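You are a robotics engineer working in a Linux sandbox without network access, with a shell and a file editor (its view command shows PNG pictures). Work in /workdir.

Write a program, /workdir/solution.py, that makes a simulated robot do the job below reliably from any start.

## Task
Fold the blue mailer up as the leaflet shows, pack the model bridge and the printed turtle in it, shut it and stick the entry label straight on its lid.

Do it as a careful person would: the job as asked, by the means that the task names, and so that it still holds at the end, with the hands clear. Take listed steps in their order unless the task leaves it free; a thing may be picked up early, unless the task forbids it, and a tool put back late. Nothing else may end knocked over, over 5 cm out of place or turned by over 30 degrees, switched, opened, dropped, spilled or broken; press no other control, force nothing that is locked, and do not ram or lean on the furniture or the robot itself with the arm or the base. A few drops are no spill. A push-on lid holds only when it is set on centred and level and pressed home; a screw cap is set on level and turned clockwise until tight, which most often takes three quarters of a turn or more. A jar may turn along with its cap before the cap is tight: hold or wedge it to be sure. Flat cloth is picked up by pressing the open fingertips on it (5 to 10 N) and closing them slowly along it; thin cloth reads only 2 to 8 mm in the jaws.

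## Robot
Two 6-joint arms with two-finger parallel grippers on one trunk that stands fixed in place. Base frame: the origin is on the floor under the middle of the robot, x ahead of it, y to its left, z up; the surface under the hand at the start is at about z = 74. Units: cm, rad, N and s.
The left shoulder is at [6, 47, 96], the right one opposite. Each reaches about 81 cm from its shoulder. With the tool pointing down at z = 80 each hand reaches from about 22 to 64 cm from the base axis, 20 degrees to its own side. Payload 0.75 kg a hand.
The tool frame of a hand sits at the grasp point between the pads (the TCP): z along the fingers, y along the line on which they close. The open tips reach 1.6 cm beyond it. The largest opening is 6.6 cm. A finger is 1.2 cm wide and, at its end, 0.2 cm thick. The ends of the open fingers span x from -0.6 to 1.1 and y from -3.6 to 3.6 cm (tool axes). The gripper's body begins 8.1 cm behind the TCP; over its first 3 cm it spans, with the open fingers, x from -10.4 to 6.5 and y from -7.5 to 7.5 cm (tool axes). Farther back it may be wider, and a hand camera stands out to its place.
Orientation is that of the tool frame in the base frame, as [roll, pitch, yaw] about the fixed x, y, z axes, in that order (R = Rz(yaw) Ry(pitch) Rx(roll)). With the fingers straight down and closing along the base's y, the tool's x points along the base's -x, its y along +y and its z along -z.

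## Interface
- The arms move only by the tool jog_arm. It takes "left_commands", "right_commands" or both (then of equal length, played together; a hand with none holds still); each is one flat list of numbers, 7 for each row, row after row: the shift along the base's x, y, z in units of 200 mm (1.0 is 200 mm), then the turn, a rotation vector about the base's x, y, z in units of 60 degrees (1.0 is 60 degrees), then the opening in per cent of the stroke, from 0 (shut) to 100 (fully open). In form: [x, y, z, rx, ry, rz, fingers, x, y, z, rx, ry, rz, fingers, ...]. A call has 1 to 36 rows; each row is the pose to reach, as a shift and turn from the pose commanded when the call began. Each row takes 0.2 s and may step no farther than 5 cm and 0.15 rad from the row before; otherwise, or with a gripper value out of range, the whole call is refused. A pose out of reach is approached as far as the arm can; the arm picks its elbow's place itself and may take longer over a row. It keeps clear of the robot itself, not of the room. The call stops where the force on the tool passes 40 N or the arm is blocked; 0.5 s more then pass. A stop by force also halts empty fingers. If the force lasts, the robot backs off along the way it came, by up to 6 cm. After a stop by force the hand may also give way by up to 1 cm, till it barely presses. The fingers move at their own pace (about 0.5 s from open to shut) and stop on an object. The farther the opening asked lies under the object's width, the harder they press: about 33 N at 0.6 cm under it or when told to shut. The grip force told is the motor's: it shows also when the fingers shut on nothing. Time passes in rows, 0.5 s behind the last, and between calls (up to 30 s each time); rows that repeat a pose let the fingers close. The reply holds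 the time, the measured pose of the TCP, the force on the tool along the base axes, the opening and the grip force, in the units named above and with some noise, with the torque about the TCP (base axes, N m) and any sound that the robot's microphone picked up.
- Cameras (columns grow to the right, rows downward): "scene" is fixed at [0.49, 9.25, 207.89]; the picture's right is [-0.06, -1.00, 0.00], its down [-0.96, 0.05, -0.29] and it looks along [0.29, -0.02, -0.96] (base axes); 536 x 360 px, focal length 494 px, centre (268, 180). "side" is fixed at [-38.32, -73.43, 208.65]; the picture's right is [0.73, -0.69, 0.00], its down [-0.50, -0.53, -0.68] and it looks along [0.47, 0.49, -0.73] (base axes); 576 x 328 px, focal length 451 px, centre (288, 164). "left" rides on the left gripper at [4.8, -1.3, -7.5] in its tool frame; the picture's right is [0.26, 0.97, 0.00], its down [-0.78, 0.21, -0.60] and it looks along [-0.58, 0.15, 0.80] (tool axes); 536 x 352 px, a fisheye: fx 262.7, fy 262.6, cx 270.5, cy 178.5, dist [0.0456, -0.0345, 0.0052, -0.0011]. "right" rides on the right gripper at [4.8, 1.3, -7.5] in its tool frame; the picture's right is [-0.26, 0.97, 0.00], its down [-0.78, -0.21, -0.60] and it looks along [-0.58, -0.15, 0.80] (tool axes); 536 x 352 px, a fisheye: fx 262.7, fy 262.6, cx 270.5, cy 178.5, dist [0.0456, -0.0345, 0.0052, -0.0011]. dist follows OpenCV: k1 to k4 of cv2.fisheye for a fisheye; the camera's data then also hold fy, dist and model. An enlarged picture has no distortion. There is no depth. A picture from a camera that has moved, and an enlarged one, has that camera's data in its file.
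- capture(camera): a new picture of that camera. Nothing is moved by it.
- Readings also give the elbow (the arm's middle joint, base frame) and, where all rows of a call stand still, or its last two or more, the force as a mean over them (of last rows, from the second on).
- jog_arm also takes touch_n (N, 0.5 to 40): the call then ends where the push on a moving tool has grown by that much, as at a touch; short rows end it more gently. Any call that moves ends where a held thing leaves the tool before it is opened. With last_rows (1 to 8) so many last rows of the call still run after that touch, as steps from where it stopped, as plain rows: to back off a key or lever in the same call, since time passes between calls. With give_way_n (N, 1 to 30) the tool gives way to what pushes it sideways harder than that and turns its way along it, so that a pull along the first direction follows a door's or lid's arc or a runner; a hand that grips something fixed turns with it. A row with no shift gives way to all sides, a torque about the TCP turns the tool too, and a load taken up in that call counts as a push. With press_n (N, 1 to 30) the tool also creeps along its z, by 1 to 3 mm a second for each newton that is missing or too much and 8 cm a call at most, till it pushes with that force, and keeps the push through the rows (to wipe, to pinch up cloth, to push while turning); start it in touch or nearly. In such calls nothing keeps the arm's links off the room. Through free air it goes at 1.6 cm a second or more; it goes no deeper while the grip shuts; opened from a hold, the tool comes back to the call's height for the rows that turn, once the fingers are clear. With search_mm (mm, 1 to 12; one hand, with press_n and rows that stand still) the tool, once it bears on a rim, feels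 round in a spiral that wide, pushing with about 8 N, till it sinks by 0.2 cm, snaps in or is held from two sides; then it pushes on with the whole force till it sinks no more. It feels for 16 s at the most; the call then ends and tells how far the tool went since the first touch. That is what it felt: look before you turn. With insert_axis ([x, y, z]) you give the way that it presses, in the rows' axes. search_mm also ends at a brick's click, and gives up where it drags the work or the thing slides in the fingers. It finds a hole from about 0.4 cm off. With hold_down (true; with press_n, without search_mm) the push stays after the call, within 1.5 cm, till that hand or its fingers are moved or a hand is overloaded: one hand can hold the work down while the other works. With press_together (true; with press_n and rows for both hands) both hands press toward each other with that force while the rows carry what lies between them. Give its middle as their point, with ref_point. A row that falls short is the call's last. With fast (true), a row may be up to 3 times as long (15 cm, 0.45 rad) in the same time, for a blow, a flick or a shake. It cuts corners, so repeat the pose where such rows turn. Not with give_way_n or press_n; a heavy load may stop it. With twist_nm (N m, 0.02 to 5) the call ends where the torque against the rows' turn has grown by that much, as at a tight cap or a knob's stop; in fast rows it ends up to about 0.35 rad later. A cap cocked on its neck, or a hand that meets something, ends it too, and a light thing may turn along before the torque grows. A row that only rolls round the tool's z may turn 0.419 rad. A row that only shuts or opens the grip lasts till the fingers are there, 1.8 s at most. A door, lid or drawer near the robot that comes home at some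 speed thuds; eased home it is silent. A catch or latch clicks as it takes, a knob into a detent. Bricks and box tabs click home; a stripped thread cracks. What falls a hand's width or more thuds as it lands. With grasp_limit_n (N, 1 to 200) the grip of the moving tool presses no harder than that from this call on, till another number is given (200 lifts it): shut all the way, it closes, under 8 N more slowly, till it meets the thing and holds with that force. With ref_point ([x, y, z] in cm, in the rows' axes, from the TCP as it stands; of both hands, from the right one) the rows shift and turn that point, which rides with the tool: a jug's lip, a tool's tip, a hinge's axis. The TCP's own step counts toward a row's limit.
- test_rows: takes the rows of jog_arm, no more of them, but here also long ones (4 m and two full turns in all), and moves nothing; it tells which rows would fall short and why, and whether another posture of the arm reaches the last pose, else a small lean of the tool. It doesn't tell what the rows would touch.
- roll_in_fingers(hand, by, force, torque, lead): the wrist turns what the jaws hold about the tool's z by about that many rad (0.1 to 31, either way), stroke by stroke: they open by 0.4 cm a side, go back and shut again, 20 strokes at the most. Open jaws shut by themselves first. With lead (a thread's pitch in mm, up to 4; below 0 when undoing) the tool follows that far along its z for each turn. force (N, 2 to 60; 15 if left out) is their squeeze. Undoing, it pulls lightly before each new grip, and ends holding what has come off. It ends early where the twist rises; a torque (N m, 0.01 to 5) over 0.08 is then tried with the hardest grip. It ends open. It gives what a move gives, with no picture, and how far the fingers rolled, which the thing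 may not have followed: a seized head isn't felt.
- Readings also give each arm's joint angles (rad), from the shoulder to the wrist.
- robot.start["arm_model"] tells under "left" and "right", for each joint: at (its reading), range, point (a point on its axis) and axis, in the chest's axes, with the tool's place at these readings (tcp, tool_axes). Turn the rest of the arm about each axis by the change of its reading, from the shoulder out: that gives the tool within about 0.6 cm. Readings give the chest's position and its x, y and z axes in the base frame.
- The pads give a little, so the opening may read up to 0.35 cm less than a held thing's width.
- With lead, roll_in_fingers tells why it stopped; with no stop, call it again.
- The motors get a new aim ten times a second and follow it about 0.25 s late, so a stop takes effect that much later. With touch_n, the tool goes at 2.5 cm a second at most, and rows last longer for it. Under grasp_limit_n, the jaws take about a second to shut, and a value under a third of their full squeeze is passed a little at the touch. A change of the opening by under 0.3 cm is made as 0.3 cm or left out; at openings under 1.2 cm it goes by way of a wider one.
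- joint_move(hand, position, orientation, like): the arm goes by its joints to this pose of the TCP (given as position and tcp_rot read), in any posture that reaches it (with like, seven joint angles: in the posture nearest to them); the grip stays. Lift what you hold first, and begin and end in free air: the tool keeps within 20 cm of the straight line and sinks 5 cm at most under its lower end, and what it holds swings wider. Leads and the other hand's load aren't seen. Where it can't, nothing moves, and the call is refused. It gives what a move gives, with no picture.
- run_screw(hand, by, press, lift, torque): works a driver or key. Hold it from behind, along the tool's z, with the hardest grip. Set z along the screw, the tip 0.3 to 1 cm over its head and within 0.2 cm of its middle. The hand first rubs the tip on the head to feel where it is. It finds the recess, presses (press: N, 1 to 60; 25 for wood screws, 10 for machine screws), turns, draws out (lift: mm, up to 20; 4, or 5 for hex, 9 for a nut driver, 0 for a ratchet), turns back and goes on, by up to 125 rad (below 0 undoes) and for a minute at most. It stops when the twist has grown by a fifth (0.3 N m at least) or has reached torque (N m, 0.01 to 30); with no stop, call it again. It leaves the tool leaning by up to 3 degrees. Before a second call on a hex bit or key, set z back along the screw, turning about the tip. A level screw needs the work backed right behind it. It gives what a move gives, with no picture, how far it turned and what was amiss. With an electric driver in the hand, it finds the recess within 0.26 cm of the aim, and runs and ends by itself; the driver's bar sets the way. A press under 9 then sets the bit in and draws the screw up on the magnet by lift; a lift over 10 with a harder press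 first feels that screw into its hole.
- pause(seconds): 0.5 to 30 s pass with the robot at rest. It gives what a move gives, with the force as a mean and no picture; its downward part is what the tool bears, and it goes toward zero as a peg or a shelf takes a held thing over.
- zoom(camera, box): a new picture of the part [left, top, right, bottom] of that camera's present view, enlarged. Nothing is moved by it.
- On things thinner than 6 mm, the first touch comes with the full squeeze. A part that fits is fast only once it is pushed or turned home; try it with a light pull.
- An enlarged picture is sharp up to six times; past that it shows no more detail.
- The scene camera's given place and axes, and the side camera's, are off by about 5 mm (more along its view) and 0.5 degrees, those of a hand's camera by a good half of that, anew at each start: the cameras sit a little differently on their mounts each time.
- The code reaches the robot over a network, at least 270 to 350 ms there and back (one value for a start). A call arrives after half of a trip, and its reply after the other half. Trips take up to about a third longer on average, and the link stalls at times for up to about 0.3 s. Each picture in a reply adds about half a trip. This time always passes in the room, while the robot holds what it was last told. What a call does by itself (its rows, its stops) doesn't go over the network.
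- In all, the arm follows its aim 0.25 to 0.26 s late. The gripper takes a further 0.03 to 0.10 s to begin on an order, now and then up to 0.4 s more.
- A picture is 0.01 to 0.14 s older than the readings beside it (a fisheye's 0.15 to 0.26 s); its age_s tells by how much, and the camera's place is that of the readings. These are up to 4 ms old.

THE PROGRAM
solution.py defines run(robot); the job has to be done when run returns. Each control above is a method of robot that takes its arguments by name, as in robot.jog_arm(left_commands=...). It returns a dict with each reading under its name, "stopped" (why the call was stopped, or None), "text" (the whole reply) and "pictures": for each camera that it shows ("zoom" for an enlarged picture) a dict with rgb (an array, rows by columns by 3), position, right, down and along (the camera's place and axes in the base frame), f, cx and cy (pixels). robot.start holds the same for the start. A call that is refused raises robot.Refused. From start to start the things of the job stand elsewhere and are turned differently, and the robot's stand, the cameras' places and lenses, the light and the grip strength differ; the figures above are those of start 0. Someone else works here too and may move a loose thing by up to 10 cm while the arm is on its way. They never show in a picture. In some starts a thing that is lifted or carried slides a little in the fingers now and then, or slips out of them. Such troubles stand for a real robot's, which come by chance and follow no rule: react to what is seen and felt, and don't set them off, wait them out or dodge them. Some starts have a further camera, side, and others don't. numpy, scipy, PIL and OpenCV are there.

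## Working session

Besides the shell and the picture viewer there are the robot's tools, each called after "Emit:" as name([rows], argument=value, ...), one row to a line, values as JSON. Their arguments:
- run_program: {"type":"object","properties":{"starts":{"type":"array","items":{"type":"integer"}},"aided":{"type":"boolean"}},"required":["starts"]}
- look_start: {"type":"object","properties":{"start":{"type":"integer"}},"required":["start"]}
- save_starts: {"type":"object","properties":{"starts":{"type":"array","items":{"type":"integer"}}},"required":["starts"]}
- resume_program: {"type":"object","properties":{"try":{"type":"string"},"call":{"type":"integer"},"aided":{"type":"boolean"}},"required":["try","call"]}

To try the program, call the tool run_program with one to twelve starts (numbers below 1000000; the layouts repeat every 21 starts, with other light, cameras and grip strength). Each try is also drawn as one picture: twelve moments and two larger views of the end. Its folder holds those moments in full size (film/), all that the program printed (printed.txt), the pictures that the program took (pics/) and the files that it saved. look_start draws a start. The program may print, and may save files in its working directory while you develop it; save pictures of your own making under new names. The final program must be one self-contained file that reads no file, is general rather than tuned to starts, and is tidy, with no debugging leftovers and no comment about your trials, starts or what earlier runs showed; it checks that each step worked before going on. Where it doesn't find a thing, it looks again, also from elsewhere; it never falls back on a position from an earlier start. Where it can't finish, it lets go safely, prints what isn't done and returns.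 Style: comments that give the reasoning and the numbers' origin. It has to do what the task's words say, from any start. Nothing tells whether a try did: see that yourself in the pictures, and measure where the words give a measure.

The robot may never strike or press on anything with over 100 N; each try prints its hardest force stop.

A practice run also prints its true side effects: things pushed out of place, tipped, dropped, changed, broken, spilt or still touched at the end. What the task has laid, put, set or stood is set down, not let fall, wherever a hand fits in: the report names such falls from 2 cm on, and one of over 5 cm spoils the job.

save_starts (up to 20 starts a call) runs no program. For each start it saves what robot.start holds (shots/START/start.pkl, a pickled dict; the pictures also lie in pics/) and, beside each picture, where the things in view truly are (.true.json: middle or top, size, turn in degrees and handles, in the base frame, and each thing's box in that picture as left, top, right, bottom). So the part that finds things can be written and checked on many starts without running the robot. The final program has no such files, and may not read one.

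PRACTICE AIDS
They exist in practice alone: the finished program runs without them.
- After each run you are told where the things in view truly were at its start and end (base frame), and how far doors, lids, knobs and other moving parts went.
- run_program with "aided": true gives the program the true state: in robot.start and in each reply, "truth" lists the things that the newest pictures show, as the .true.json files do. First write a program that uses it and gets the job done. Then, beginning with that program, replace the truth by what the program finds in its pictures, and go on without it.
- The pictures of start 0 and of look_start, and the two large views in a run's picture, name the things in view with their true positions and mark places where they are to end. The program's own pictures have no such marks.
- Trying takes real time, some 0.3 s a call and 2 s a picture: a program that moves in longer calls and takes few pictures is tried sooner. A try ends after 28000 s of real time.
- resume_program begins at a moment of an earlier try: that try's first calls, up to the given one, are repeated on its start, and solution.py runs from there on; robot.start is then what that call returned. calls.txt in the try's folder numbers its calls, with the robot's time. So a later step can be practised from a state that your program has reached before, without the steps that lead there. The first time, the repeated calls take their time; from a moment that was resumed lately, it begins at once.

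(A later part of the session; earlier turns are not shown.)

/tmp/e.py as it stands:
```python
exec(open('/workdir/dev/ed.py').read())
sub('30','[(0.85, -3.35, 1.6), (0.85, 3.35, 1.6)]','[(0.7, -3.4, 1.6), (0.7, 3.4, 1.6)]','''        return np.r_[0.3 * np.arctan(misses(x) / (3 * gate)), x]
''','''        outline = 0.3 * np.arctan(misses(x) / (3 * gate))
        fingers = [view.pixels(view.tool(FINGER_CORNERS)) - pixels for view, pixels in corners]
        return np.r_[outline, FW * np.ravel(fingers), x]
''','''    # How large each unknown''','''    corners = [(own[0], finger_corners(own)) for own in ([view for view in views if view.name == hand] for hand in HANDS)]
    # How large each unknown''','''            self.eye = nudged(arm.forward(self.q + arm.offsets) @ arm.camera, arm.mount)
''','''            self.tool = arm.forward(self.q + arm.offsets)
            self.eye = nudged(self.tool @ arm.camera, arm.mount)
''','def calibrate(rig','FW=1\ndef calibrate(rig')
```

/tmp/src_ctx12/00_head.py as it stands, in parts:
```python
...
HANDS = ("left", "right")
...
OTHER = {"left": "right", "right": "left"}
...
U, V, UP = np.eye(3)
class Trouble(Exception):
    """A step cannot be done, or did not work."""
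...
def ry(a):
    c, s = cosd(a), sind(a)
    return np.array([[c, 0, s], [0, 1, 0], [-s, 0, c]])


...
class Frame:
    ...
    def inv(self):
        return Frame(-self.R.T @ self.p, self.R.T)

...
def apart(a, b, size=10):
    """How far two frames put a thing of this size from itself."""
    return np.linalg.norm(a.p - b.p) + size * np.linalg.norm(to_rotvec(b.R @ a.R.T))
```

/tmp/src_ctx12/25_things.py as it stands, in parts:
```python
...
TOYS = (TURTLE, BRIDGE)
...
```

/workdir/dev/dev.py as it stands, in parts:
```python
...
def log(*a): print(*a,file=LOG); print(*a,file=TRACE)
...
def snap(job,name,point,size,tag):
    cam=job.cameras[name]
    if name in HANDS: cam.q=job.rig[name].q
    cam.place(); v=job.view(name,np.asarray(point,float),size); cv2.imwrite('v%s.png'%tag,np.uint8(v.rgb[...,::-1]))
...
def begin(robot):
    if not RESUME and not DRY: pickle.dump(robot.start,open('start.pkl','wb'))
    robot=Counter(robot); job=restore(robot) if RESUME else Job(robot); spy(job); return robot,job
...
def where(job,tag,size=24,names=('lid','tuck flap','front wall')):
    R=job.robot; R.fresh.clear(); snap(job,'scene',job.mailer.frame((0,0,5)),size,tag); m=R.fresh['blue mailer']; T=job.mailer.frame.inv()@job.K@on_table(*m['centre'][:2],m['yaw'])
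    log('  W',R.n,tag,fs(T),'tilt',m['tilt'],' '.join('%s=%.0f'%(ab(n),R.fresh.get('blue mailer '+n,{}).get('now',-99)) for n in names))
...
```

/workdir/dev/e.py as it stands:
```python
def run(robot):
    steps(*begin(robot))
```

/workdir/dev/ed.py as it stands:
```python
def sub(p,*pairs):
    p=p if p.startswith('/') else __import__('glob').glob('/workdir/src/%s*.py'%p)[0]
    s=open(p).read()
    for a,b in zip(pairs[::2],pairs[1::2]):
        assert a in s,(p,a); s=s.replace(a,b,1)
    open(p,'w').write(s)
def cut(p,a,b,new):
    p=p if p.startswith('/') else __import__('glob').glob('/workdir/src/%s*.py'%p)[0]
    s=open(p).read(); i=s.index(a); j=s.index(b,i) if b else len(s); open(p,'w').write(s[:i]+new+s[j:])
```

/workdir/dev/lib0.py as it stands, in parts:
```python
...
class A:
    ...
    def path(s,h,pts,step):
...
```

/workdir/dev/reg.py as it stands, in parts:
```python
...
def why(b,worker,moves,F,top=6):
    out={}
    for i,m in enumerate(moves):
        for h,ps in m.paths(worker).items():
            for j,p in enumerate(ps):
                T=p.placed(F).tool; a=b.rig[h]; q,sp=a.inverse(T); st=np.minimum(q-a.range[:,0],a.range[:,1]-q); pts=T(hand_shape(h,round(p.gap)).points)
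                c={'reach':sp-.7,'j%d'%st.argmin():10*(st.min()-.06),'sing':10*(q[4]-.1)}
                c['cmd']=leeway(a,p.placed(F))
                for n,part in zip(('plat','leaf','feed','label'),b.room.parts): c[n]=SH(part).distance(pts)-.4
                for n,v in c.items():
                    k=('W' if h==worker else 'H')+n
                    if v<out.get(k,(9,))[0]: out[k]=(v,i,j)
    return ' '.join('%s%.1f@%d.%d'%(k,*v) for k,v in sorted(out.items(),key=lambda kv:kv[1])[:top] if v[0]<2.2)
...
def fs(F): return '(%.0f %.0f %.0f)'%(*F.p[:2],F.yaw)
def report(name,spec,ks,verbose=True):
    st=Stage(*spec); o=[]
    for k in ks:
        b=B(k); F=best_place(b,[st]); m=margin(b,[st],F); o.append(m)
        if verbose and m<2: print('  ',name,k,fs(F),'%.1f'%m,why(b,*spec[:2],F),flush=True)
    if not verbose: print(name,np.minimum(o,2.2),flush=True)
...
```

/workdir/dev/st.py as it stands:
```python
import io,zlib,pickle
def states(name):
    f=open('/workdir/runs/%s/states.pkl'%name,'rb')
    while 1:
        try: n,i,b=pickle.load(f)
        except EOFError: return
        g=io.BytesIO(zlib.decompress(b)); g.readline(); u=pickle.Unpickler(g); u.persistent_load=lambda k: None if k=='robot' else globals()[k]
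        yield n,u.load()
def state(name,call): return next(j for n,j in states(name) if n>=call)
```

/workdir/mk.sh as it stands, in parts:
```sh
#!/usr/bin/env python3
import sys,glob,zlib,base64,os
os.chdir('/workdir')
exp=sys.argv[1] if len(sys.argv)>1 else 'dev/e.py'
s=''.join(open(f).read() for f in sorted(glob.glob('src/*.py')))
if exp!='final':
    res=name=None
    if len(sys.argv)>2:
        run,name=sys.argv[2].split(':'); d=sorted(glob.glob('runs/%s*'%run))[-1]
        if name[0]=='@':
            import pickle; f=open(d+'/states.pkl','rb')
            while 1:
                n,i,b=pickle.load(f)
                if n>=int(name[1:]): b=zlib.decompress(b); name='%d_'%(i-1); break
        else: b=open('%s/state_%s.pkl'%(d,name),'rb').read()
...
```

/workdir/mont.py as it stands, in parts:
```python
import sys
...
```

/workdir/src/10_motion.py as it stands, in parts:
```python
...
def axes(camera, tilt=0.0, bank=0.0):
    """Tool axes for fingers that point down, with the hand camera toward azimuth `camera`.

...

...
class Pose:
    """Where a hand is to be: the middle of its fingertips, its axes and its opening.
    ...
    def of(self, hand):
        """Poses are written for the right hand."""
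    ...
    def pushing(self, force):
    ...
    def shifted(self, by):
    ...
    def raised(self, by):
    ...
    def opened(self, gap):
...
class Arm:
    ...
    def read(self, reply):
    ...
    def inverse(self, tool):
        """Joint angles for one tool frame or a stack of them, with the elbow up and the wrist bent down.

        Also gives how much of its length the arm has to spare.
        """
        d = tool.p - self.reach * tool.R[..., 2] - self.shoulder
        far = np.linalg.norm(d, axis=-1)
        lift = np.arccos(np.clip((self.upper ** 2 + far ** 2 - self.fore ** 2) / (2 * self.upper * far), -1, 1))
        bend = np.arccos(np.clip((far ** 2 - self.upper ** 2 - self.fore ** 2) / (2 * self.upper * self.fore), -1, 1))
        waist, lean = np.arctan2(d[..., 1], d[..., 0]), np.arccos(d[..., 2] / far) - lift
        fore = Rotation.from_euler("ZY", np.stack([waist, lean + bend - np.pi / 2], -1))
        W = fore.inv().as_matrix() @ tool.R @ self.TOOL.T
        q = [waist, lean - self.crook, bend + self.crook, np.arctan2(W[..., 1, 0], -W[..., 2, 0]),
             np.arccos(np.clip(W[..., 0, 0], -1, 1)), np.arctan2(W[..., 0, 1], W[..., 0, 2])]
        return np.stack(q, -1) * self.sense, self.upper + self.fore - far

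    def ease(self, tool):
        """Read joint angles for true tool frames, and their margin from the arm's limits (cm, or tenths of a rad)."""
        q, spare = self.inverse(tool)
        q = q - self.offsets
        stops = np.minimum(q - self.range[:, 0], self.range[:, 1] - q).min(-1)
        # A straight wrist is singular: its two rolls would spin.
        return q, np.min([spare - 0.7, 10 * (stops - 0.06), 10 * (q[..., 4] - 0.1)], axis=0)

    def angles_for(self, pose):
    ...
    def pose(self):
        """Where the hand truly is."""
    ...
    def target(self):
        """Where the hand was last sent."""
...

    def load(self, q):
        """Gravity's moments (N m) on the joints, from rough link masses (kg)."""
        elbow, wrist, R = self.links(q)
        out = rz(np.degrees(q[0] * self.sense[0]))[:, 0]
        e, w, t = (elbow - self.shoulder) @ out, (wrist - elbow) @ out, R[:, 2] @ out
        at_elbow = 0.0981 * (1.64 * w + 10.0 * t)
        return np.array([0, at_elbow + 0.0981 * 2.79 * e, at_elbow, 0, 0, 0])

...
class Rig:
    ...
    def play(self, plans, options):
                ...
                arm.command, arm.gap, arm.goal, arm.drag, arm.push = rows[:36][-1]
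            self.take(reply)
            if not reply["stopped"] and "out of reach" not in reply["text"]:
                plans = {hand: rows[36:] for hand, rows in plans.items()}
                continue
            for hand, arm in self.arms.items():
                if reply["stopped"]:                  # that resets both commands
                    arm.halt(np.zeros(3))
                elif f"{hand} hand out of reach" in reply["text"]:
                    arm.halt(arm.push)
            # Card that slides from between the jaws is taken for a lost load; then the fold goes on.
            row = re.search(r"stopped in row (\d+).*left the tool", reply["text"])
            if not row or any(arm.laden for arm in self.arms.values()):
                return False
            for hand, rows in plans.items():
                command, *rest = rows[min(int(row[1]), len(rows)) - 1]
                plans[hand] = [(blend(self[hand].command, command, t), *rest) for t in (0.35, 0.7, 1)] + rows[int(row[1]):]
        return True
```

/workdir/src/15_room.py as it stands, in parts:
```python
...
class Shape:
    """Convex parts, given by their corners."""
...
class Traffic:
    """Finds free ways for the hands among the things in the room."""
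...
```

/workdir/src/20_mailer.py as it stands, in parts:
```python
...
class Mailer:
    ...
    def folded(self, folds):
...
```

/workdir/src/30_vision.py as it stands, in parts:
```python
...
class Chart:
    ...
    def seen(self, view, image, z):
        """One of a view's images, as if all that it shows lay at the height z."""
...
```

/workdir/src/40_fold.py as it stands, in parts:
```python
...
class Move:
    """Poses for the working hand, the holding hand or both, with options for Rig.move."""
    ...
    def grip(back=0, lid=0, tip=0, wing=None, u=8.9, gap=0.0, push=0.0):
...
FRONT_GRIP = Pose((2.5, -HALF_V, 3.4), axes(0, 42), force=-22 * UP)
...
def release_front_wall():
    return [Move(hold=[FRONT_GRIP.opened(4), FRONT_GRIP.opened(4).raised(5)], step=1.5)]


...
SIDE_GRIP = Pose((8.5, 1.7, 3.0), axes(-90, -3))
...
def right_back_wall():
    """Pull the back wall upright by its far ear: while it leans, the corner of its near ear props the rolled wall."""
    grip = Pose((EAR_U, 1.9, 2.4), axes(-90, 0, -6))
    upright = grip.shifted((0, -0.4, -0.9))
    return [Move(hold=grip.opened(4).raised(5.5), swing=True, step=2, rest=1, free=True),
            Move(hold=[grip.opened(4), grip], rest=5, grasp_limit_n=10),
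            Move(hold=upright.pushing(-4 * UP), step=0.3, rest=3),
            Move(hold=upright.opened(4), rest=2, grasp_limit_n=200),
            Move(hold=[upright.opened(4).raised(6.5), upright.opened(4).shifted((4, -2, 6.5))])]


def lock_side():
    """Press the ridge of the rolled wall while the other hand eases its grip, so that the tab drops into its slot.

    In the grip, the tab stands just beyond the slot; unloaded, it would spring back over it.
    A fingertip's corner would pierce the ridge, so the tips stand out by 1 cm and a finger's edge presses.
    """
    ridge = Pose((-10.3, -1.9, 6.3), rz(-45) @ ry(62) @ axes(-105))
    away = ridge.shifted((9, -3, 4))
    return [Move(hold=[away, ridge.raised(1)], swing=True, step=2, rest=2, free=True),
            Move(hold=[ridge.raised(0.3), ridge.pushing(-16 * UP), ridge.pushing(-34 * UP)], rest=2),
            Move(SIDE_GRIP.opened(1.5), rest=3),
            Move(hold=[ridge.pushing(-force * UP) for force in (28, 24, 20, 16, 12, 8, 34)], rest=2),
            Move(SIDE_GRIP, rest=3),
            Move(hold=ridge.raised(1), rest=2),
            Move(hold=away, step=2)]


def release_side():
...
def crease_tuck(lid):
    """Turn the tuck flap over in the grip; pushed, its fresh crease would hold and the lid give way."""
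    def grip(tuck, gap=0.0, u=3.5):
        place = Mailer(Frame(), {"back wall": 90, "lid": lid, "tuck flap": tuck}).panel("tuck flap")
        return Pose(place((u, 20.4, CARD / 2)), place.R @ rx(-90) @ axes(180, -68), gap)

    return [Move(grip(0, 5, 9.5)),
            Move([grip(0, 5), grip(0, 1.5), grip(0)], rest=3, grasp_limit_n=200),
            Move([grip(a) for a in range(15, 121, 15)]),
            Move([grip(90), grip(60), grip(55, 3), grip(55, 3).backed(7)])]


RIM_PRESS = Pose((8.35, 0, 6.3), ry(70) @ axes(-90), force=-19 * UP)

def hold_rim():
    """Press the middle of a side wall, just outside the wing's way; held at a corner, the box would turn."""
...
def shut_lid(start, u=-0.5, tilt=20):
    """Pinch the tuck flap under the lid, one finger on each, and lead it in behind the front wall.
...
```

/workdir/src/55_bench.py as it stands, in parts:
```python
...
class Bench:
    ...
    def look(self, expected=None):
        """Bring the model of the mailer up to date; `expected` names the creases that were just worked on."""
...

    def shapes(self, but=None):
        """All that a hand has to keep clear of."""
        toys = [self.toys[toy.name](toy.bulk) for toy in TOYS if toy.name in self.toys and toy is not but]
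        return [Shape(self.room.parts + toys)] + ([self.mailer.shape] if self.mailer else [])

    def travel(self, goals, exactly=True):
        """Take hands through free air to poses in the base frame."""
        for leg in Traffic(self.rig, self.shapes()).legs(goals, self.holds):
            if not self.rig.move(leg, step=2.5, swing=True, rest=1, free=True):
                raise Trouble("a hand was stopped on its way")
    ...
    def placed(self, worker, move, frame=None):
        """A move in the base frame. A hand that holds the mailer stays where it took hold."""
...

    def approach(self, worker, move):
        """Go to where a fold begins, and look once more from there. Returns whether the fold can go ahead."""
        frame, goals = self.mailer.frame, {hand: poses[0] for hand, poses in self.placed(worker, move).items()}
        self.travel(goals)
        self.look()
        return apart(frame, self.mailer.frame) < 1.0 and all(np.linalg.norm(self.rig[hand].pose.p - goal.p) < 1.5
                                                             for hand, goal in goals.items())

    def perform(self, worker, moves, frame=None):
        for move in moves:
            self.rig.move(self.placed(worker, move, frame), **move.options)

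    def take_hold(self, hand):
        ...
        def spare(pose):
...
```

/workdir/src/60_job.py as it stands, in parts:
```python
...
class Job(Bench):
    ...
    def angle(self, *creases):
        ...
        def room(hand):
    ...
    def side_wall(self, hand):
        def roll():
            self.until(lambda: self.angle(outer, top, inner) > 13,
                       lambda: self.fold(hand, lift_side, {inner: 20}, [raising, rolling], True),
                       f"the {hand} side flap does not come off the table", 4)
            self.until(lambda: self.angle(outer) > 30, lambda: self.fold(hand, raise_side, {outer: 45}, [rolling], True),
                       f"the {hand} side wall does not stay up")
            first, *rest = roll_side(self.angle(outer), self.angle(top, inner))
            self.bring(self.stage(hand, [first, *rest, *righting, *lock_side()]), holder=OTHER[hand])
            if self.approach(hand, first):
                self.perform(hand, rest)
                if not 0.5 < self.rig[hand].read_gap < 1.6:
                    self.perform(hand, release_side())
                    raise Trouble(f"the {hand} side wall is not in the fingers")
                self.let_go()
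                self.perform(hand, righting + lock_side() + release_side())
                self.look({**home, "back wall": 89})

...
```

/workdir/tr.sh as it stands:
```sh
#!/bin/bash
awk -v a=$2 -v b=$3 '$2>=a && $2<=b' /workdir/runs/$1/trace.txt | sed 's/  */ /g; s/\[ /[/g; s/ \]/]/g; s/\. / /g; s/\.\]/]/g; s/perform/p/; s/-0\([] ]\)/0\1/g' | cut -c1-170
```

View /tmp/v.png

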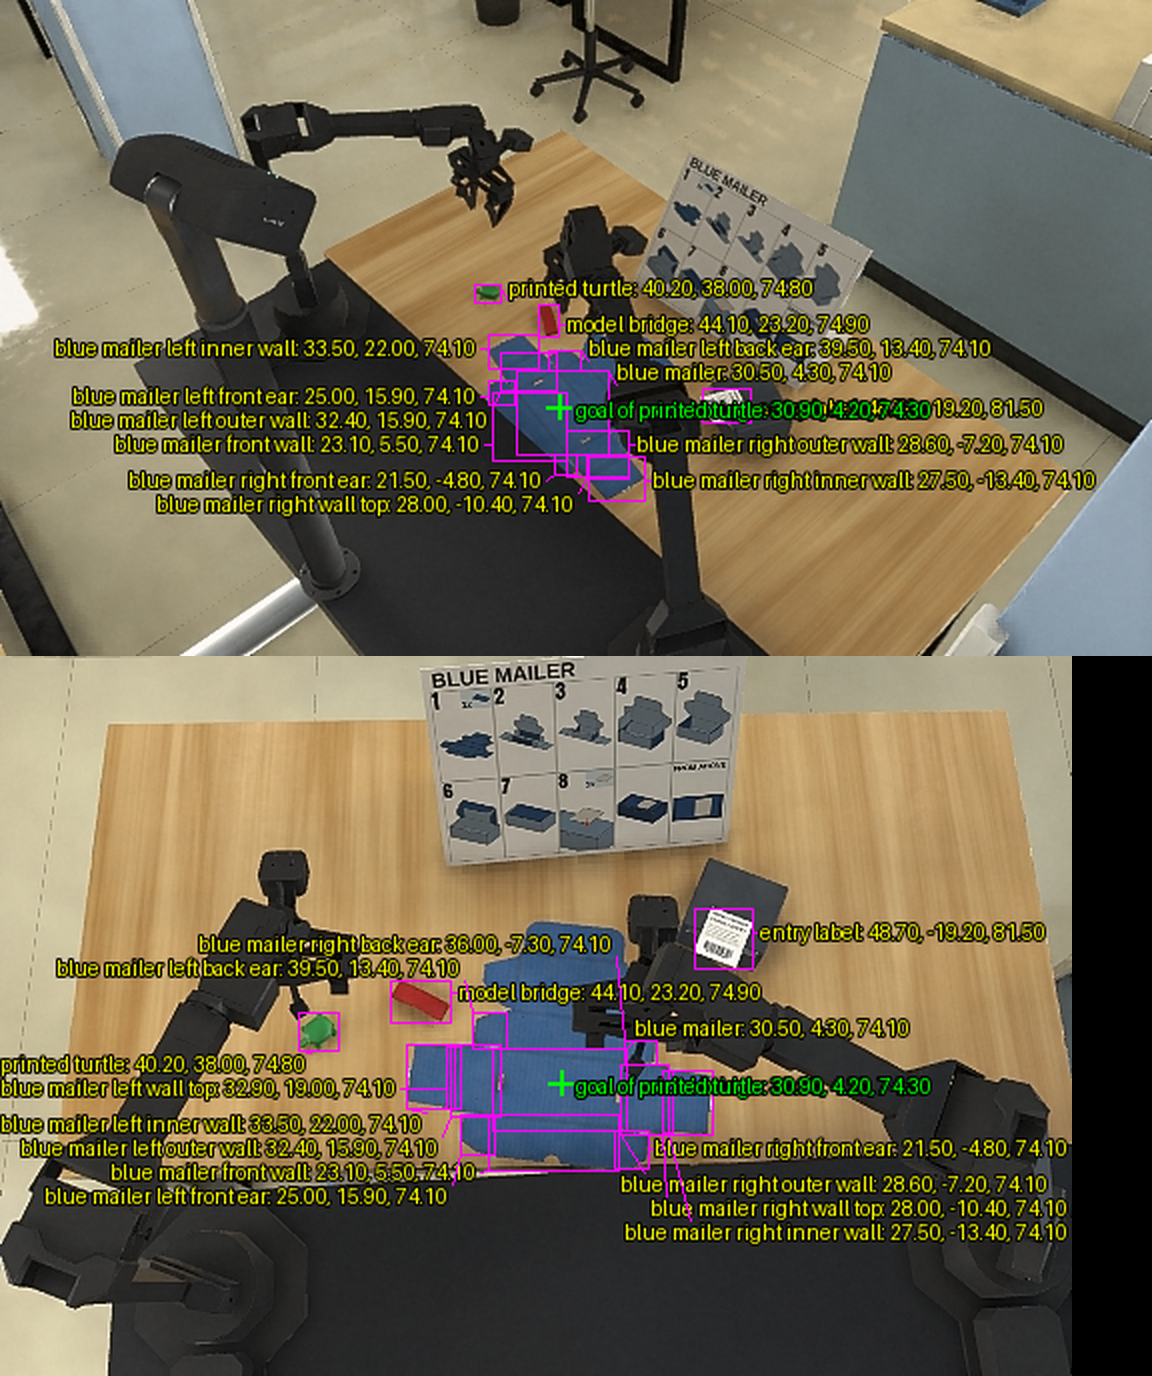

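```bash
cd /workdir && python3 - <<'E'
exec(open('dev/ed.py').read())
sub('10','''        Also gives how much of its length the arm has to spare.
''','''        Also gives how far the wrist is from the shoulder.
''','''        return np.stack(q, -1) * self.sense, self.upper + self.fore - far
''','''        return np.stack(q, -1) * self.sense, far
''','''        q, spare = self.inverse(tool)
''','''        q, far = self.inverse(tool)
''','''        # A straight wrist is singular: its two rolls would spin.
        return q, np.min([spare - 0.7, 10 * (stops - 0.06), 10 * (q[..., 4] - 0.1)], axis=0)
''','''        # The wrist has to pass the arm's own base. A straight wrist is singular: its two rolls would spin.
        return q, np.min([self.upper + self.fore - 0.7 - far, far - 15, 10 * (stops - 0.06), 10 * (q[..., 4] - 0.1)], axis=0)
''','''                elif f"{hand} hand out of reach" in reply["text"]:
''','''                elif f"{hand} hand out of reach" in reply["text"] or arm.miss(arm.target) > 3:
''','''    def load(self, q):
''','''    def miss(self, pose):
        return apart(self.pose.tool, pose.tool)

    def load(self, q):
''')
sub('40','''    return [Move(hold=[FRONT_GRIP.opened(4), FRONT_GRIP.opened(4).raised(5)], step=1.5)]
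''','''    """The hand stops pressing before it opens, or it would shoot down the wall."""
    return [Move(hold=FRONT_GRIP.opened(0), rest=1),
            Move(hold=[FRONT_GRIP.opened(4), FRONT_GRIP.opened(4).raised(5)], step=1.5)]
''','''    return [Move(hold=grip.opened(4).raised(5.5), swing=True, step=2, rest=1, free=True),
''','''    return [Move(hold=grip.opened(4).raised(5.5)),
''','''    return [Move(hold=[away, ridge.raised(1)], swing=True, step=2, rest=2, free=True),
''','''    return [Move(hold=away),
            Move(hold=ridge.raised(1), step=2, rest=2, free=True),
''','''for a in range(15, 121, 15)]),
            Move([grip(90)''','''for a in range(10, 116, 15)]),
            Move([grip(90)''')
sub('55','''    def shapes(self, but=None):
        """All that a hand has to keep clear of."""
        toys = [self.toys[toy.name](toy.bulk) for toy in TOYS if toy.name in self.toys and toy is not but]
        return [Shape(self.room.parts + toys)] + ([self.mailer.shape] if self.mailer else [])

    def travel(self, goals, exactly=True):
        """Take hands through free air to poses in the base frame."""
        for leg in Traffic(self.rig, self.shapes()).legs(goals, self.holds):
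''','''    def shapes(self, but=None, folds=None):
        """All that a hand has to keep clear of."""
        toys = [self.toys[toy.name](toy.bulk) for toy in TOYS if toy.name in self.toys and toy is not but]
        mailer = self.mailer.folded(folds) if folds else self.mailer
        return [Shape(self.room.parts + toys)] + ([mailer.shape] if mailer else [])

    def travel(self, goals, exactly=True, folds=None):
        """Take hands through free air to poses in the base frame; `folds` are what the other hand holds folded."""
        for leg in Traffic(self.rig, self.shapes(folds=folds)).legs(goals, self.holds or folds):
''','''        for move in moves:
            self.rig.move(self.placed(worker, move, frame), **move.options)
''','''        """Make moves; one that is stopped well short of its end is taken up once more from where it has got to."""
        for move in moves:
            paths = self.placed(worker, move, frame)
            for _ in range(2):
                if self.rig.move(paths, **move.options) or all(self.rig[hand].miss(paths[hand][-1]) < 3 for hand in paths):
                    break
                paths = {hand: poses[np.argmin([self.rig[hand].miss(pose) for pose in poses]):] for hand, poses in paths.items()}
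            else:
                raise Trouble("a hand was stopped in the midst of a fold")
''')
sub('60','''                self.perform(hand, righting + lock_side() + release_side())
''','''                for first, *rest in filter(None, (righting, lock_side())):
                    self.travel(self.starts(hand, first), exactly=False, folds=home)
                    self.perform(hand, rest)
                self.perform(hand, release_side())
''')
sub('55','''    def approach(self, worker, move):
        """Go to where a fold begins, and look once more from there. Returns whether the fold can go ahead."""
        frame, goals = self.mailer.frame, {hand: poses[0] for hand, poses in self.placed(worker, move).items()}
''','''    def starts(self, worker, move):
        return {hand: poses[0] for hand, poses in self.placed(worker, move).items()}

    def approach(self, worker, move):
        """Go to where a fold begins, and look once more from there. Returns whether the fold can go ahead."""
        frame, goals = self.mailer.frame, self.starts(worker, move)
''')
sub('/workdir/dev/reg.py',"c={'reach':sp-.7,","c={'reach':a.upper+a.fore-sp-.7,'base':sp-15,")
E
cat > /tmp/a8.py <<'E'
exec(open('/workdir/dev/reg.py').read().split("if __name__")[0]); exec(open('/workdir/dev/st.py').read())
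import os
for d in sorted(glob.glob('/workdir/runs/102_start*'))+sorted(glob.glob('/workdir/runs/100_start*')):
    name=os.path.basename(d); seen=set()
    for n,j in states(name):
        if not j.mailer: continue
        for hand in HANDS:
            F=j.mailer.frame; w=j.rig[hand]; h=j.rig[OTHER[hand]]
            if np.linalg.norm(w.target.p-SIDE_GRIP.of(hand).placed(F).p)>.2 or w.gap>0: continue
            home={f"{hand} {part}": 90 for part in ("outer wall", "wall top", "inner wall")}
            p=F.inv()(h.target.p); 
            endF=FRONT_GRIP.opened(4).raised(5).of(OTHER[hand]).p; endR=right_back_wall()[-1].hold[-1].of(OTHER[hand]).p
            if np.linalg.norm(p-endF)<1: mv=(right_back_wall() if not j.locked else lock_side())[0]; k='F'
            elif np.linalg.norm(p-endR)<.3: mv=lock_side()[0]; k='R'
            else: continue
            if (hand,k) in seen: continue
            seen.add((hand,k)); j.holds={}
            t=time.time()
            try:
                legs=Traffic(j.rig,j.shapes(folds=home)).legs(j.starts(hand,mv),home); r=' '.join(str(F.inv()(p.p)) for p in legs[0][OTHER[hand]])
            except Trouble as e: r='FAIL '+str(e)
            print(name,n,hand[0],k,fs(F),r,'%.1fs'%(time.time()-t),flush=True)
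E
OMP_NUM_THREADS=1 python3 /tmp/a8.py 2>&1 | sed 's/  */ /g' | head -70
```

```text
102_start41 222 r F (38 6 -90) [-8.5 1.9 7.9] 0.1s
102_start41 227 r R (38 6 -90) [-12.5 -0.5 14. ] [ 1.3 -4.9 14. ] [ 1.3 -4.9 10.3] 0.9s
102_start41 321 l F (39 6 -95) [-1.3 -4.9 10.3] 0.1s
102_start42 250 r F (38 4 -90) [-8.5 1.9 7.9] 0.1s
102_start42 255 r R (38 4 -90) [-12.5 -0.5 14. ] [ 1.3 -4.9 14. ] [ 1.3 -4.9 10.3] 0.9s
102_start42 313 l F (39 5 -89) [-1.3 -4.9 10.3] 0.1s
102_start43 295 r F (37 7 -90) [-8.5 1.9 7.9] 0.1s
102_start43 300 r R (37 7 -90) [-12.5 -0.5 20. ] [ 1.3 -4.9 20. ] [ 1.3 -4.9 10.3] 1.3s
102_start45 315 r F (36 7 -95) [-8.5 1.9 7.9] 0.1s
102_start45 320 r R (36 7 -95) [-12.5 -0.5 20. ] [ 1.3 -4.9 20. ] [ 1.3 -4.9 10.3] 1.3s
102_start46 297 r F (38 6 -90) [-8.5 1.9 7.9] 0.1s
102_start46 302 r R (38 6 -90) [-12.5 -0.5 14. ] [ 1.3 -4.9 14. ] [ 1.3 -4.9 10.3] 0.9s
102_start46 406 l F (38 7 -86) [ 6.2 -4.6 12.1] [-1.3 -4.9 10.3] [-1.3 -4.9 10.3] 0.2s
102_start47 381 r F (36 10 -95) [-8.5 1.9 7.9] 0.1s
102_start47 386 r R (36 10 -95) [-12.5 -0.5 20. ] [ 1.3 -4.9 20. ] [ 1.3 -4.9 10.3] 1.3s
102_start48 241 r F (36 -0 -99) [-8.5 1.9 7.9] 0.1s
102_start48 246 r R (36 -0 -99) [-12.5 -0.5 20. ] [ 1.3 -4.9 20. ] [ 1.3 -4.9 10.3] 1.3s
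102_start48 308 l F (38 -0 -90) [-1.3 -4.9 10.3] 0.1s
102_start50 246 r F (42 3 -91) [-8.5 1.9 7.9] 0.1s
102_start50 251 r R (42 3 -91) [ 1.3 -4.9 10.3] 0.1s
102_start50 309 l F (42 4 -90) [-1.3 -4.9 10.3] 0.1s
102_start51 271 r F (38 6 -90) [-8.5 1.9 7.9] 0.1s
102_start51 276 r R (38 6 -90) [-12.5 -0.5 14. ] [ 1.3 -4.9 14. ] [ 1.3 -4.9 10.3] 0.9s
102_start51 382 l F (38 7 -91) [ 2.7 -4.6 14. ] [-1.3 -4.9 14. ] [-1.3 -4.9 10.3] 1.1s
102_start56 273 r F (36 9 -95) [-8.5 1.9 7.9] 0.1s
102_start56 278 r R (36 9 -95) [-12.5 -0.5 20. ] [ 1.3 -4.9 20. ] [ 1.3 -4.9 10.3] 1.4s
102_start56 386 l F (38 4 -90) [ 5.7 -4.7 12.1] [-1.3 -4.9 10.3] [-1.3 -4.9 10.3] 0.3s
100_start10 278 r F (39 0 -91) [-8.5 1.9 7.9] 0.1s
100_start10 355 l F (40 1 -90) [-1.3 -4.9 10.3] 0.1s
100_start12 241 r F (38 6 -91) [-8.5 1.9 7.9] 0.1s
100_start12 303 l F (38 6 -89) [ 6. -4.6 12.1] [-1.3 -4.9 10.3] [-1.3 -4.9 10.3] 0.2s
100_start14 257 r F (42 6 -110) [-8.5 1.9 7.9] 0.1s
100_start15 274 r F (37 4 -94) [-8.5 1.9 7.9] 0.1s
100_start16 233 r F (38 6 -90) [-8.5 1.9 7.9] 0.1s
100_start16 295 l F (39 7 -89) [-1.3 -4.9 10.3] 0.1s
100_start17 246 r F (42 2 -90) [-8.5 1.9 7.9] 0.1s
100_start18 265 r F (39 3 -94) [-8.5 1.9 7.9] 0.1s
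100_start18 327 l F (39 3 -94) [-1.3 -4.9 10.3] 0.1s
100_start19 254 r F (41 2 -88) [-8.5 1.9 7.9] 0.1s
100_start19 314 l F (41 2 -88) [-1.3 -4.9 10.3] 0.1s
100_start23 267 r F (40 5 -90) [-8.5 1.9 7.9] 0.1s
100_start23 329 l F (40 5 -90) [-1.3 -4.9 10.3] 0.1s
100_start24 257 r F (41 6 -111) [-8.5 1.9 7.9] 0.1s
100_start26 373 r F (34 10 -115) [-8.5 1.9 7.9] 0.1s
100_start28 305 r F (41 0 -75) [-8.5 1.9 7.9] 0.1s
100_start28 371 l F (41 -0 -90) [-1.3 -4.9 10.3] 0.1s
```

```bash
cd /workdir && cat dev/x.py; grep -n '== 12\|== 13' runs/102_start56/log.txt; n=$(grep '== 12' runs/102_start56/log.txt | sed 's/.*call \([0-9]*\),.*/\1/'); ./tr.sh 102_start56 $n $((n+32)); cat > /tmp/a9.py <<'E'
exec(open('/workdir/dev/reg.py').read().split("if __name__")[0])
for name,P in (('A70',RIM_PRESS),('B80',Pose((8.35,0,6.8),axes(0,80),4,force=-19*UP)),('B74',Pose((8.35,0,6.8),axes(0,74),4,force=-19*UP))):
    RIM_PRESS=P
    report(name,('right',hold_rim()+shut_lid(-55),BOX),[0,1,3,5,7,9,13,14],False)
E
OMP_NUM_THREADS=1 python3 /tmp/a9.py
```

```text
def run(robot):
    robot,job=begin(robot); rig=job.rig; F=job.mailer.frame; w='right'; h=OTHER[w]; a=rig[h]
    P=lambda *m: job.perform(w,list(m))
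    def st(): return 'e%s F%s'%(F.R.T@(a.pose.p-a.target.p),np.round(F.R.T@a.force))
    def hooked(): return (a.pose.p-a.target.p)[2]<-.55
    for k,du in enumerate((0.8,0.8,0.5,0.5,0.25,0,0,-0.3,-0.3)):
        ridge = Pose((-9.4-du, -1.9, 6.3), rz(-45) @ ry(61) @ axes(-105))
        P(Move(hold=[ridge.raised(1.5),ridge.raised(1)],rest=2),Move(hold=[ridge.raised(0.3), ridge.pushing(-16 * UP), ridge.pushing(-34 * UP)], rest=2)); s1=st()
        if k in(0,5): snap(job,w,F((9,-1.9,6)),4,'p%d'%k); snap(job,h,F((9,-1.9,6)),4,'q%d'%k)
        if k==0: truth(job,'a',w)
        P(Move(SIDE_GRIP.opened(1.5), rest=3))
        if k==0: truth(job,'b',w)
        P(Move(hold=[ridge.pushing(-force * UP) for force in (28, 24, 20, 16, 12, 8, 34)], rest=2),Move(SIDE_GRIP, rest=3,grasp_limit_n=200),Move(hold=ridge.raised(1), rest=2))
        log(k,du,'press',s1,'up',st(),'HOOKED'*int(hooked()))
        if hooked():
            snap(job,w,F((9,-1.9,6)),4,'h%d'%k); snap(job,h,F((9,-1.9,6)),4,'i%d'%k)
            tw=lambda d,z=.3: Pose(ridge.p+z*UP,rz(d)@ridge.R)
            for name,ms in (('open',[Move(hold=ridge.raised(.3).opened(2),rest=3),Move(hold=ridge.raised(1).opened(2),rest=1)]),
                            ('out',[Move(hold=ridge.shifted((-1.5,0,.5)),step=.3,rest=2)]),
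                            ('front',[Move(hold=ridge.shifted((0,-3,.5)),step=.3,rest=2)]),
                            ('twist',[Move(hold=[tw(-15),tw(0),tw(12),tw(0)],rest=2)])):
                P(*ms); s=st(); last=ms[-1].hold[-1]; P(Move(hold=last.raised(7.6-last.p[2]),rest=2)); log('   ',name,s,'up',st(),'HOOKED'*int(hooked()))
                if not hooked(): break
            else: return
59:== 12: call 515, 1177 s sim, 1804 real
 L 515 (29.7 16.4 -118) a0.96 e(0.1 0.0 -0) lid=-52 rlw=86/89
 m 516 f l [-2.6 -4.6 3.4] e[0 -0.1 0] F[0 -3 20] g0.2 | r [60.1 28.4 22] e[-0.1 -0.2 0.1] F[-1 1 -4] g4.0
 m 519 f l [-2.6 -4.6 3.4] e[0 -0.1 0] F[0 -2 19] g0.2 | r [41.3 25.4 16] e[-0.2 0.1 0.1] F[4 -2 0] g4.0
 m 520 f l [10 12.2 3.7] e[0 -0.1 -0.1] F[-3 -6 2] g0.2
 m 521 f l [10 12.2 3.4] e[0.1 0 0.1] F[-2 -7 22] g0.2
 l 523 (40.1 -1.6 -100) a0.97 e(0.1 0.0 0)
 slide 523 (40.0 -1.5 -100) got (40.1 -1.6 -100)
 m 525 f l [-2.7 -4.7 8.4] e[0.2 0 0] F[3 3 -5] g4.0
 l 528 (40.4 -1.7 -102) a0.98 e(0.1 0.1 0)
 m 529 f l [-8.3 0 7.5] e[0 -0.1 -0.1] F[-1 -6 3] g0.0 | r [7.5 10.6 14.4] e[-0.1 0 -0.1] F[7 -7 -1] g6.6
 l 532 (40.4 -1.6 -102) a0.98 e(-0.1 0.1 0)
 m 533 f l [-8.3 0 7.5] e[0.1 -0.3 -0.3] F[1 4 -4] g0.0
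 m 534 f l [-8.4 0 6.3] e[0 -0.3 -0.2] F[-1 -2 17] g0.0
 m 535 f l [-8.4 0 6.3] e[0 -0.3 -0.2] F[-2 -5 20] g0.0 | r [-0.5 -2.1 13.7] e[-0.3 -0.7 0] F[0 1 2] g6.6
 m 536 f l [-8.4 0 6.3] e[0 -0.3 -0.2] F[-2 -5 18] g0.0 | r [-0.5 -1.4 8.9] e[0.2 0.6 0.1] F[-9 3 -1] g6.3
 m 537 f l [-8.4 0 6.3] e[-0.1 -0.3 -0.2] F[-1 -5 20] g0.0 | r [-0.5 -0.9 8.4] e[0.1 0.2 0.2] F[-7 2 -1] g4.5
 m 538 f l [-8.4 0 6.3] e[-0.1 -0.3 -0.2] F[-2 -5 18] g0.0 | r [-0.5 -1.3 6.7] e[0.1 0.4 0.3] F[-1 -2 7] g4.7
 m 539 f l [-8.4 0 6.3] e[-0.1 -0.3 -0.2] F[-2 -4 19] g0.0 | r [-0.5 -3.9 6.3] e[0.6 1.5 -0.2] F[-2 4 9] g4.7
 m 540 f l [-8.4 0 6.3] e[-0.1 -0.3 -0.3] F[-2 -3 18] g0.0 | r [-0.5 -5.7 6.1] e[0.5 -0.3 -0.2] F[4 -2 14] g4.6
 m 541 f l [-11.2 0 8.3] e[1.6 -1.5 -1.4] F[11 9 -16] g0.0 | r [-0.5 -5.7 6.1] e[-0.4 -1 0.2] F[-3 -1 13] g4.7
 m 542 f r [-0.5 -5.7 13] e[0.1 0.1 0.1] F[-1 0 -4] g4.7
 m 543 f l [-47.7 -23.7 22] e[0.1 -0.1 -0.1] F[-1 5 -1] g0.0 | r [50.2 -3.3 22] e[0.1 -0.1 0.1] F[-1 0 -4] g4.7
 m 547 f r [33.5 2.4 25] e[-0.1 0.1 0] F[4 -4 -2] g6.6
A70 [2.2 2.2 2.2 1.6 2.2 2.2 2.2 2.2]
B80 [2.2 2.2 2.2 2.  2.2 2.2 2.2 2.2]
B74 [2.2 2.2 2.2 1.6 2.2 2.2 2.2 2.2]
```

```bash
cd /workdir && python3 - <<'E'
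exec(open('dev/ed.py').read())
sub('40','RIM_PRESS = Pose((8.35, 0, 6.3), ry(70) @ axes(-90), force=-19 * UP)','RIM_PRESS = Pose((8.35, 0, 6.7), axes(0, 80), 4, force=-19 * UP)')
E
cat > dev/x.py <<'E'
def run(robot):
    robot,job=begin(robot); rig=job.rig; F=job.mailer.frame; w='right'; h=OTHER[w]; a=rig[h]
    P=lambda *m: job.perform(w,list(m))
    def st(): return 'e%s F%s'%(F.R.T@(a.pose.p-a.target.p),np.round(F.R.T@a.force))
    def hooked(): return (a.pose.p-a.target.p)[2]<-.55
    lid=job.angle('lid')
    log(job.approach("right", Move(shut_lid(lid)[0].work, hold_rim()[0].hold)))
    P(*hold_rim()); F=job.mailer.frame
    snap(job,'right',F((-8.4,0,6)),8,'p0'); snap(job,'scene',F((-8.4,0,6)),14,'p1')
    for i,m in enumerate(shut_lid(lid)[1:]):
        P(m); where(job,'s%d'%i)
    job.look({"lid": 91, "tuck flap": 88}); F=job.mailer.frame
    for k,(du,f) in enumerate(((0,26),(.25,26),(.45,26),(-.2,26),(0,34),(.25,34),(.45,34),(-.2,34),(.1,34))):
        r=RIM_PRESS.shifted(du*U)
        P(Move(hold=[r.raised(1.5),r.raised(1)],rest=2),Move(hold=[r.raised(.3),r.pushing(-f*UP)],rest=2)); s1=st()
        P(Move(hold=[r.pushing((x,y,-f)) for x,y in ((5,0),(0,5),(-5,0),(0,-5),(0,0))],rest=10),Move(hold=[r.raised(.3),r.raised(1)],rest=2))
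        log(k,du,f,'press',s1,'up',st(),'HOOKED'*int(hooked())); where(job,'k%d'%k)
        if hooked(): return
        job.look(); F=job.mailer.frame
E
./mk.sh dev/x.py 102_start56:@528
```

```text
resume runs/102_start56 call 528
```

Emit:
resume_program(try="102_start56", call=528, aided=true)

```text
start 56: the program ran to its end; ended at 1399 s after 96 calls; force stops 0; side effects: none; picture: runs/103_start56/film.png
truly, at the start (base frame, cm): blue mailer middle [37.8, 12.0, 74.1], turned -172.0 degrees; model bridge middle [35.0, 44.9, 74.9], turned 100.0 degrees; blue mailer inside top [37.9, 11.6, 74.3], turned -172.0 degrees; printed turtle middle [24.5, 37.9, 74.8], turned -34.0 degrees; entry label middle [35.6, -25.5, 81.5], turned -111.0 degrees; blue mailer right back ear middle [28.4, 3.3, 74.1], turned to 0.0 degrees (shut 90.0, open 0.0); blue mailer right lid wing middle [30.2, -4.0, 74.1], turned to 0.0 degrees (shut 90.0, open 0.0); blue mailer right outer wall middle [26.2, 10.4, 74.1], turned to -0.0 degrees (shut 90.0, open 0.0); blue mailer back wall middle [38.9, 4.6, 74.1], turned to -0.0 degrees (shut 90.0, open 0.0); blue mailer lid middle [39.9, -2.7, 74.1], turned to -0.0 degrees (shut 90.0, open 0.0); blue mailer right wall top middle [23.1, 10.0, 74.1], turned to -0.0 degrees (shut 90.0, open 0.0); blue mailer right inner wall middle [20.0, 9.6, 74.1], turned to -0.0 degrees (shut 90.0, open 0.0); blue mailer tuck flap middle [40.8, -9.6, 74.1], turned to -0.0 degrees (shut 90.0, open 0.0); blue mailer right front ear middle [26.4, 17.9, 74.1], turned to -0.0 degrees (shut 90.0, open 0.0); blue mailer left lid wing middle [49.5, -1.3, 74.1], turned to 0.0 degrees (shut 90.0, open 0.0); blue mailer front wall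 middle [36.8, 19.4, 74.1], turned to 0.0 degrees (shut 90.0, open 0.0)
truly, at the end (base frame, cm): blue mailer middle [34.6, -0.9, 74.2], turned -121.0 degrees; model bridge middle [35.8, 1.8, 75.2], turned 56.0 degrees; blue mailer inside top [34.9, -1.1, 74.3], turned -121.0 degrees; printed turtle middle [31.8, -4.0, 75.2], turned 149.0 degrees; entry label middle [35.6, -25.5, 81.5], turned -111.0 degrees; blue mailer left wall top middle [39.0, 6.4, 79.8], turned to 94.8 degrees (shut 90.0, open 0.0); blue mailer left lid wing middle [41.0, 4.5, 84.4], turned to 83.9 degrees (shut 90.0, open 0.0); blue mailer left outer wall middle [39.2, 6.7, 77.0], turned to 89.5 degrees (shut 90.0, open 0.0); blue mailer left inner wall middle [38.8, 6.1, 77.0], turned to 84.4 degrees (shut 90.0, open 0.0); blue mailer left front ear middle [36.7, 7.8, 76.9], turned to 89.4 degrees (shut 90.0, open 0.0); blue mailer left back ear middle [41.2, 5.0, 76.8], turned to 89.4 degrees (shut 90.0, open 0.0); blue mailer front wall middle [30.6, 1.5, 77.0], turned to 89.5 degrees (shut 90.0, open 0.0); blue mailer lid middle [38.6, -3.3, 84.3], turned to -1.8 degrees (shut 90.0, open 0.0); blue mailer back wall middle [38.6, -3.3, 77.0], turned to 90.5 degrees (shut 90.0, open 0.0); blue mailer tuck flap middle [36.9, -2.3, 90.1], turned to 60.8 degrees (shut 90.0, open 0.0); blue mailer right lid wing middle [32.9, -8.9, 84.4], turned to 88.9 degrees (shut 90.0, open 0.0)
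truly, parts that move: blue mailer right back ear turns from 90 (shut) to 0 (open) degrees: 0 at the start, -77.8 to 161.9 on the way, 89.4 at the end; blue mailer right lid wing turns from 90 (shut) to 0 (open) degrees: 0 at the start, -7 to 151.2 on the way, 88.9 at the end; blue mailer right outer wall turns from 90 (shut) to 0 (open) degrees: -0 at the start, -0 to 90.5 on the way, 89.5 at the end; blue mailer back wall turns from 90 (shut) to 0 (open) degrees: -0 at the start, -0 to 160.8 on the way, 90.5 at the end; blue mailer lid turns from 90 (shut) to 0 (open) degrees: -0 at the start, -98 to 34.8 on the way, -1.8 at the end; blue mailer right wall top turns from 90 (shut) to 0 (open) degrees: -0 at the start, -0.1 to 93.8 on the way, 93.2 at the end; blue mailer right inner wall turns from 90 (shut) to 0 (open) degrees: -0 at the start, -0 to 110.9 on the way, 86.1 at the end; blue mailer tuck flap turns from 90 (shut) to 0 (open) degrees: -0 at the start, -0 to 111.5 on the way, 60.8 at the end
```

```bash
cd /workdir && ./tr.sh 103_start56 528 556; grep press runs/103_start56/log.txt | cut -c1-150; ls runs/103_start56; cd runs/103_start56; python3 ../../mont.py /tmp/v.png 4 0.6 vp0.png vp1.png vs0.png vs1.png vs2.png vs3.png vs4.png vs5.png
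```

```text
 m 529 f l [-8.3 0 7.9] e[0.2 0.4 0] F[1 0 2] g4.0 | r [7.5 10.6 14.4] e[-0.1 -0.1 -0.1] F[3 -2 2] g6.6
 l 532 (40.4 -1.7 -102) a0.98 e(0.1 0.1 1)
 m 533 f l [-8.3 0 7.9] e[0.1 0 -0.3] F[1 5 -6] g4.0
 m 534 f l [-8.4 0 6.7] e[0.1 -0.2 -0.1] F[1 -4 18] g4.0
 m 537 f l [-8.4 0 6.7] e[0.1 -0.2 -0.1] F[1 -2 19] g4.0 | r [-0.5 -2.1 13.7] e[-0.1 -0.7 -0.1] F[3 -2 2] g6.6
 W 538 s0 (-0.1 -0.1 -1) tilt 0 lid=35 tf=55 fw=89
 m 539 f l [-8.4 0 6.7] e[0.1 -0.2 -0.1] F[1 -2 20] g4.0 | r [-0.5 -1.4 8.9] e[0.5 1.1 0.3] F[-8 3 0] g6.1
 W 540 s1 (-0.0 -0.4 -3) tilt 0 lid=26 tf=104 fw=89
 m 541 f l [-8.4 0 6.7] e[0.2 -0.3 -0.1] F[0 -3 18] g4.0 | r [-0.5 -0.9 8.4] e[0.7 1.9 0.4] F[-6 5 2] g4.4
 W 542 s2 (-0.0 -0.8 -4) tilt 0 lid=13 tf=112 fw=-99
 m 543 f l [-8.4 0 6.7] e[0.2 -0.3 -0.1] F[1 -1 18] g4.0 | r [-0.5 -1.3 6.7] e[0.6 1.7 0.4] F[-1 3 7] g4.8
 W 544 s3 (-0.0 -0.8 -4) tilt 0 lid=32 tf=69 fw=89
 !! 545 stopped in row 12 (right hand): the held thing left the tool; the commanded pose is now the measured one
 m 546 f r [-0.5 -3.9 6.3] e[0.6 2.8 0.7] F[0 7 21] g4.7
 W 547 s4 (-0.3 -3.3 -3) tilt 0 lid=2 tf=91 fw=-99
 m 548 f r [-0.5 -5.7 6.1] e[0.4 1.9 0.9] F[6 2 26] g4.6
 W 549 s5 (-0.9 -6.4 -11) tilt 0 lid=-4 tf=96 fw=-99
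 m 550 f l [-11.3 0 8.2] e[0 -0.1 -0.3] F[1 7 -6] g4.0 | r [-0.5 -5.7 6.1] e[0.3 1.8 0.9] F[4 3 25] g4.6
 W 551 s6 (-1.0 -6.5 -11) tilt 0 lid=-4 tf=98 fw=90
 m 552 f r [-0.5 -5.7 13] e[0.1 -0.2 -0.3] F[-1 1 -4] g4.9
 W 553 s7 (-1.0 -8.5 -3) tilt 0 lid=-1 tf=62 fw=-99
0 0 26 press e[ 0.1 -0.7 -0.1] F[ 1. -2. 22.] up e[ 0.1 -0.3 -0. ] F[ 1.  5. -6.] 
1 0.25 26 press e[-0.  -0.6 -0.1] F[ 1. -1. 22.] up e[-0.3  0.  -0. ] F[ 1.  5. -6.] 
2 0.45 26 press e[-0.2 -0.5 -0.2] F[-1. -3. 21.] up e[-0.1 -0.3 -0.1] F[ 2.  5. -7.] 
3 -0.2 26 press e[-0.  -0.5 -0.1] F[-0. -1. 21.] up e[ 0.1 -0.4  0. ] F[ 1.  6. -7.] 
4 0 34 press e[-0.1 -0.6 -0. ] F[ 1.  1. 27.] up e[-0.1 -0.3  0.1] F[ 1.  6. -6.] 
5 0.25 34 press e[ 0.1 -0.5 -0. ] F[ 2. -2. 28.] up e[-0.  -0.3  0. ] F[ 1.  6. -6.] 
6 0.45 34 press e[-0.2 -0.5 -0.2] F[-1. -1. 28.] up e[-0.2 -0.2  0. ] F[-1.  5. -5.] 
7 -0.2 34 press e[ 0.  -0.5 -0.1] F[ 2.  3. 27.] up e[ 0.1 -0.3 -0.1] F[ 1.  7. -6.] 
8 0.1 34 press e[-0.1 -0.3 -0.1] F[ 2. -1. 29.] up e[ 0.  -0.3 -0. ] F[ 0.  7. -6.] 
calls.txt
film
film.png
log.txt
looks.pkl
pics
printed.txt
solution.py
states.pkl
trace.txt
vk0.png
vk1.png
vk2.png
vk3.png
vk4.png
vk5.png
vk6.png
vk7.png
vk8.png
vp0.png
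vp1.png
vs0.png
vs1.png
vs2.png
vs3.png
vs4.png
vs5.png
vs6.png
vs7.png
```

View /tmp/v.png

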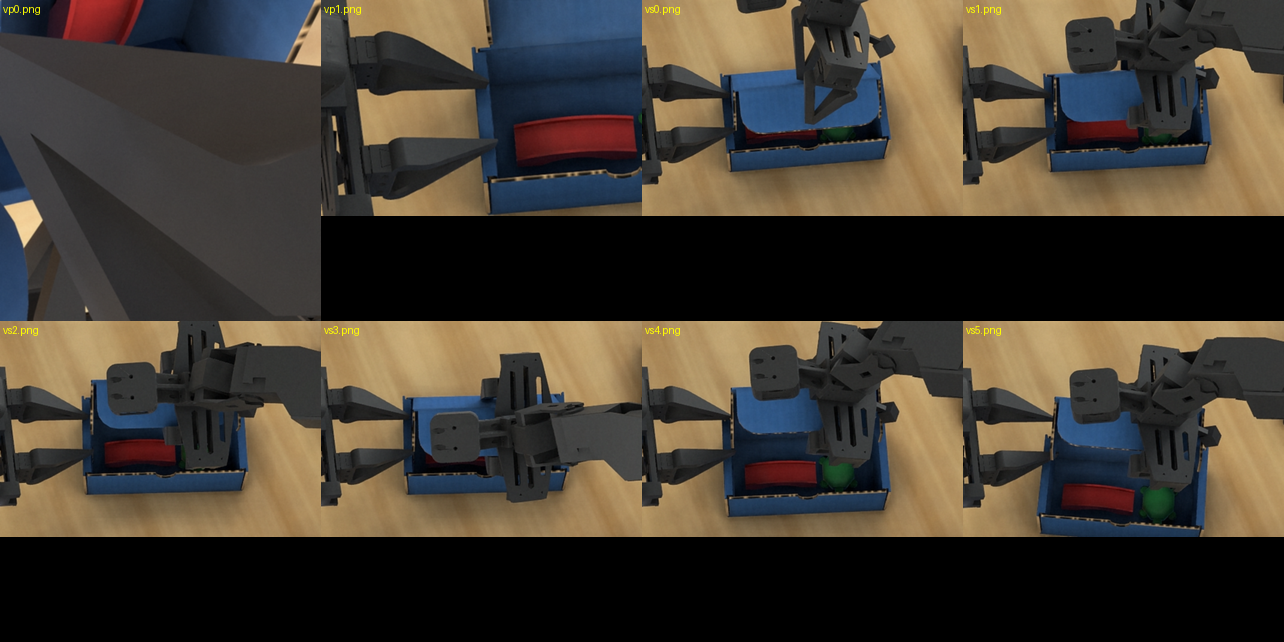

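```bash
cd /workdir
python3 - <<'E'
exec(open('dev/ed.py').read())
sub('40','RIM_PRESS = Pose((8.35, 0, 6.7), axes(0, 80), 4, force=-19 * UP)','RIM_PRESS = Pose((8.35, 0, 6.3), ry(76) @ axes(-90), force=-17 * UP)')
E
./mk.sh dev/x.py 102_start56:@528
```

```text
resume runs/102_start56 call 528
```

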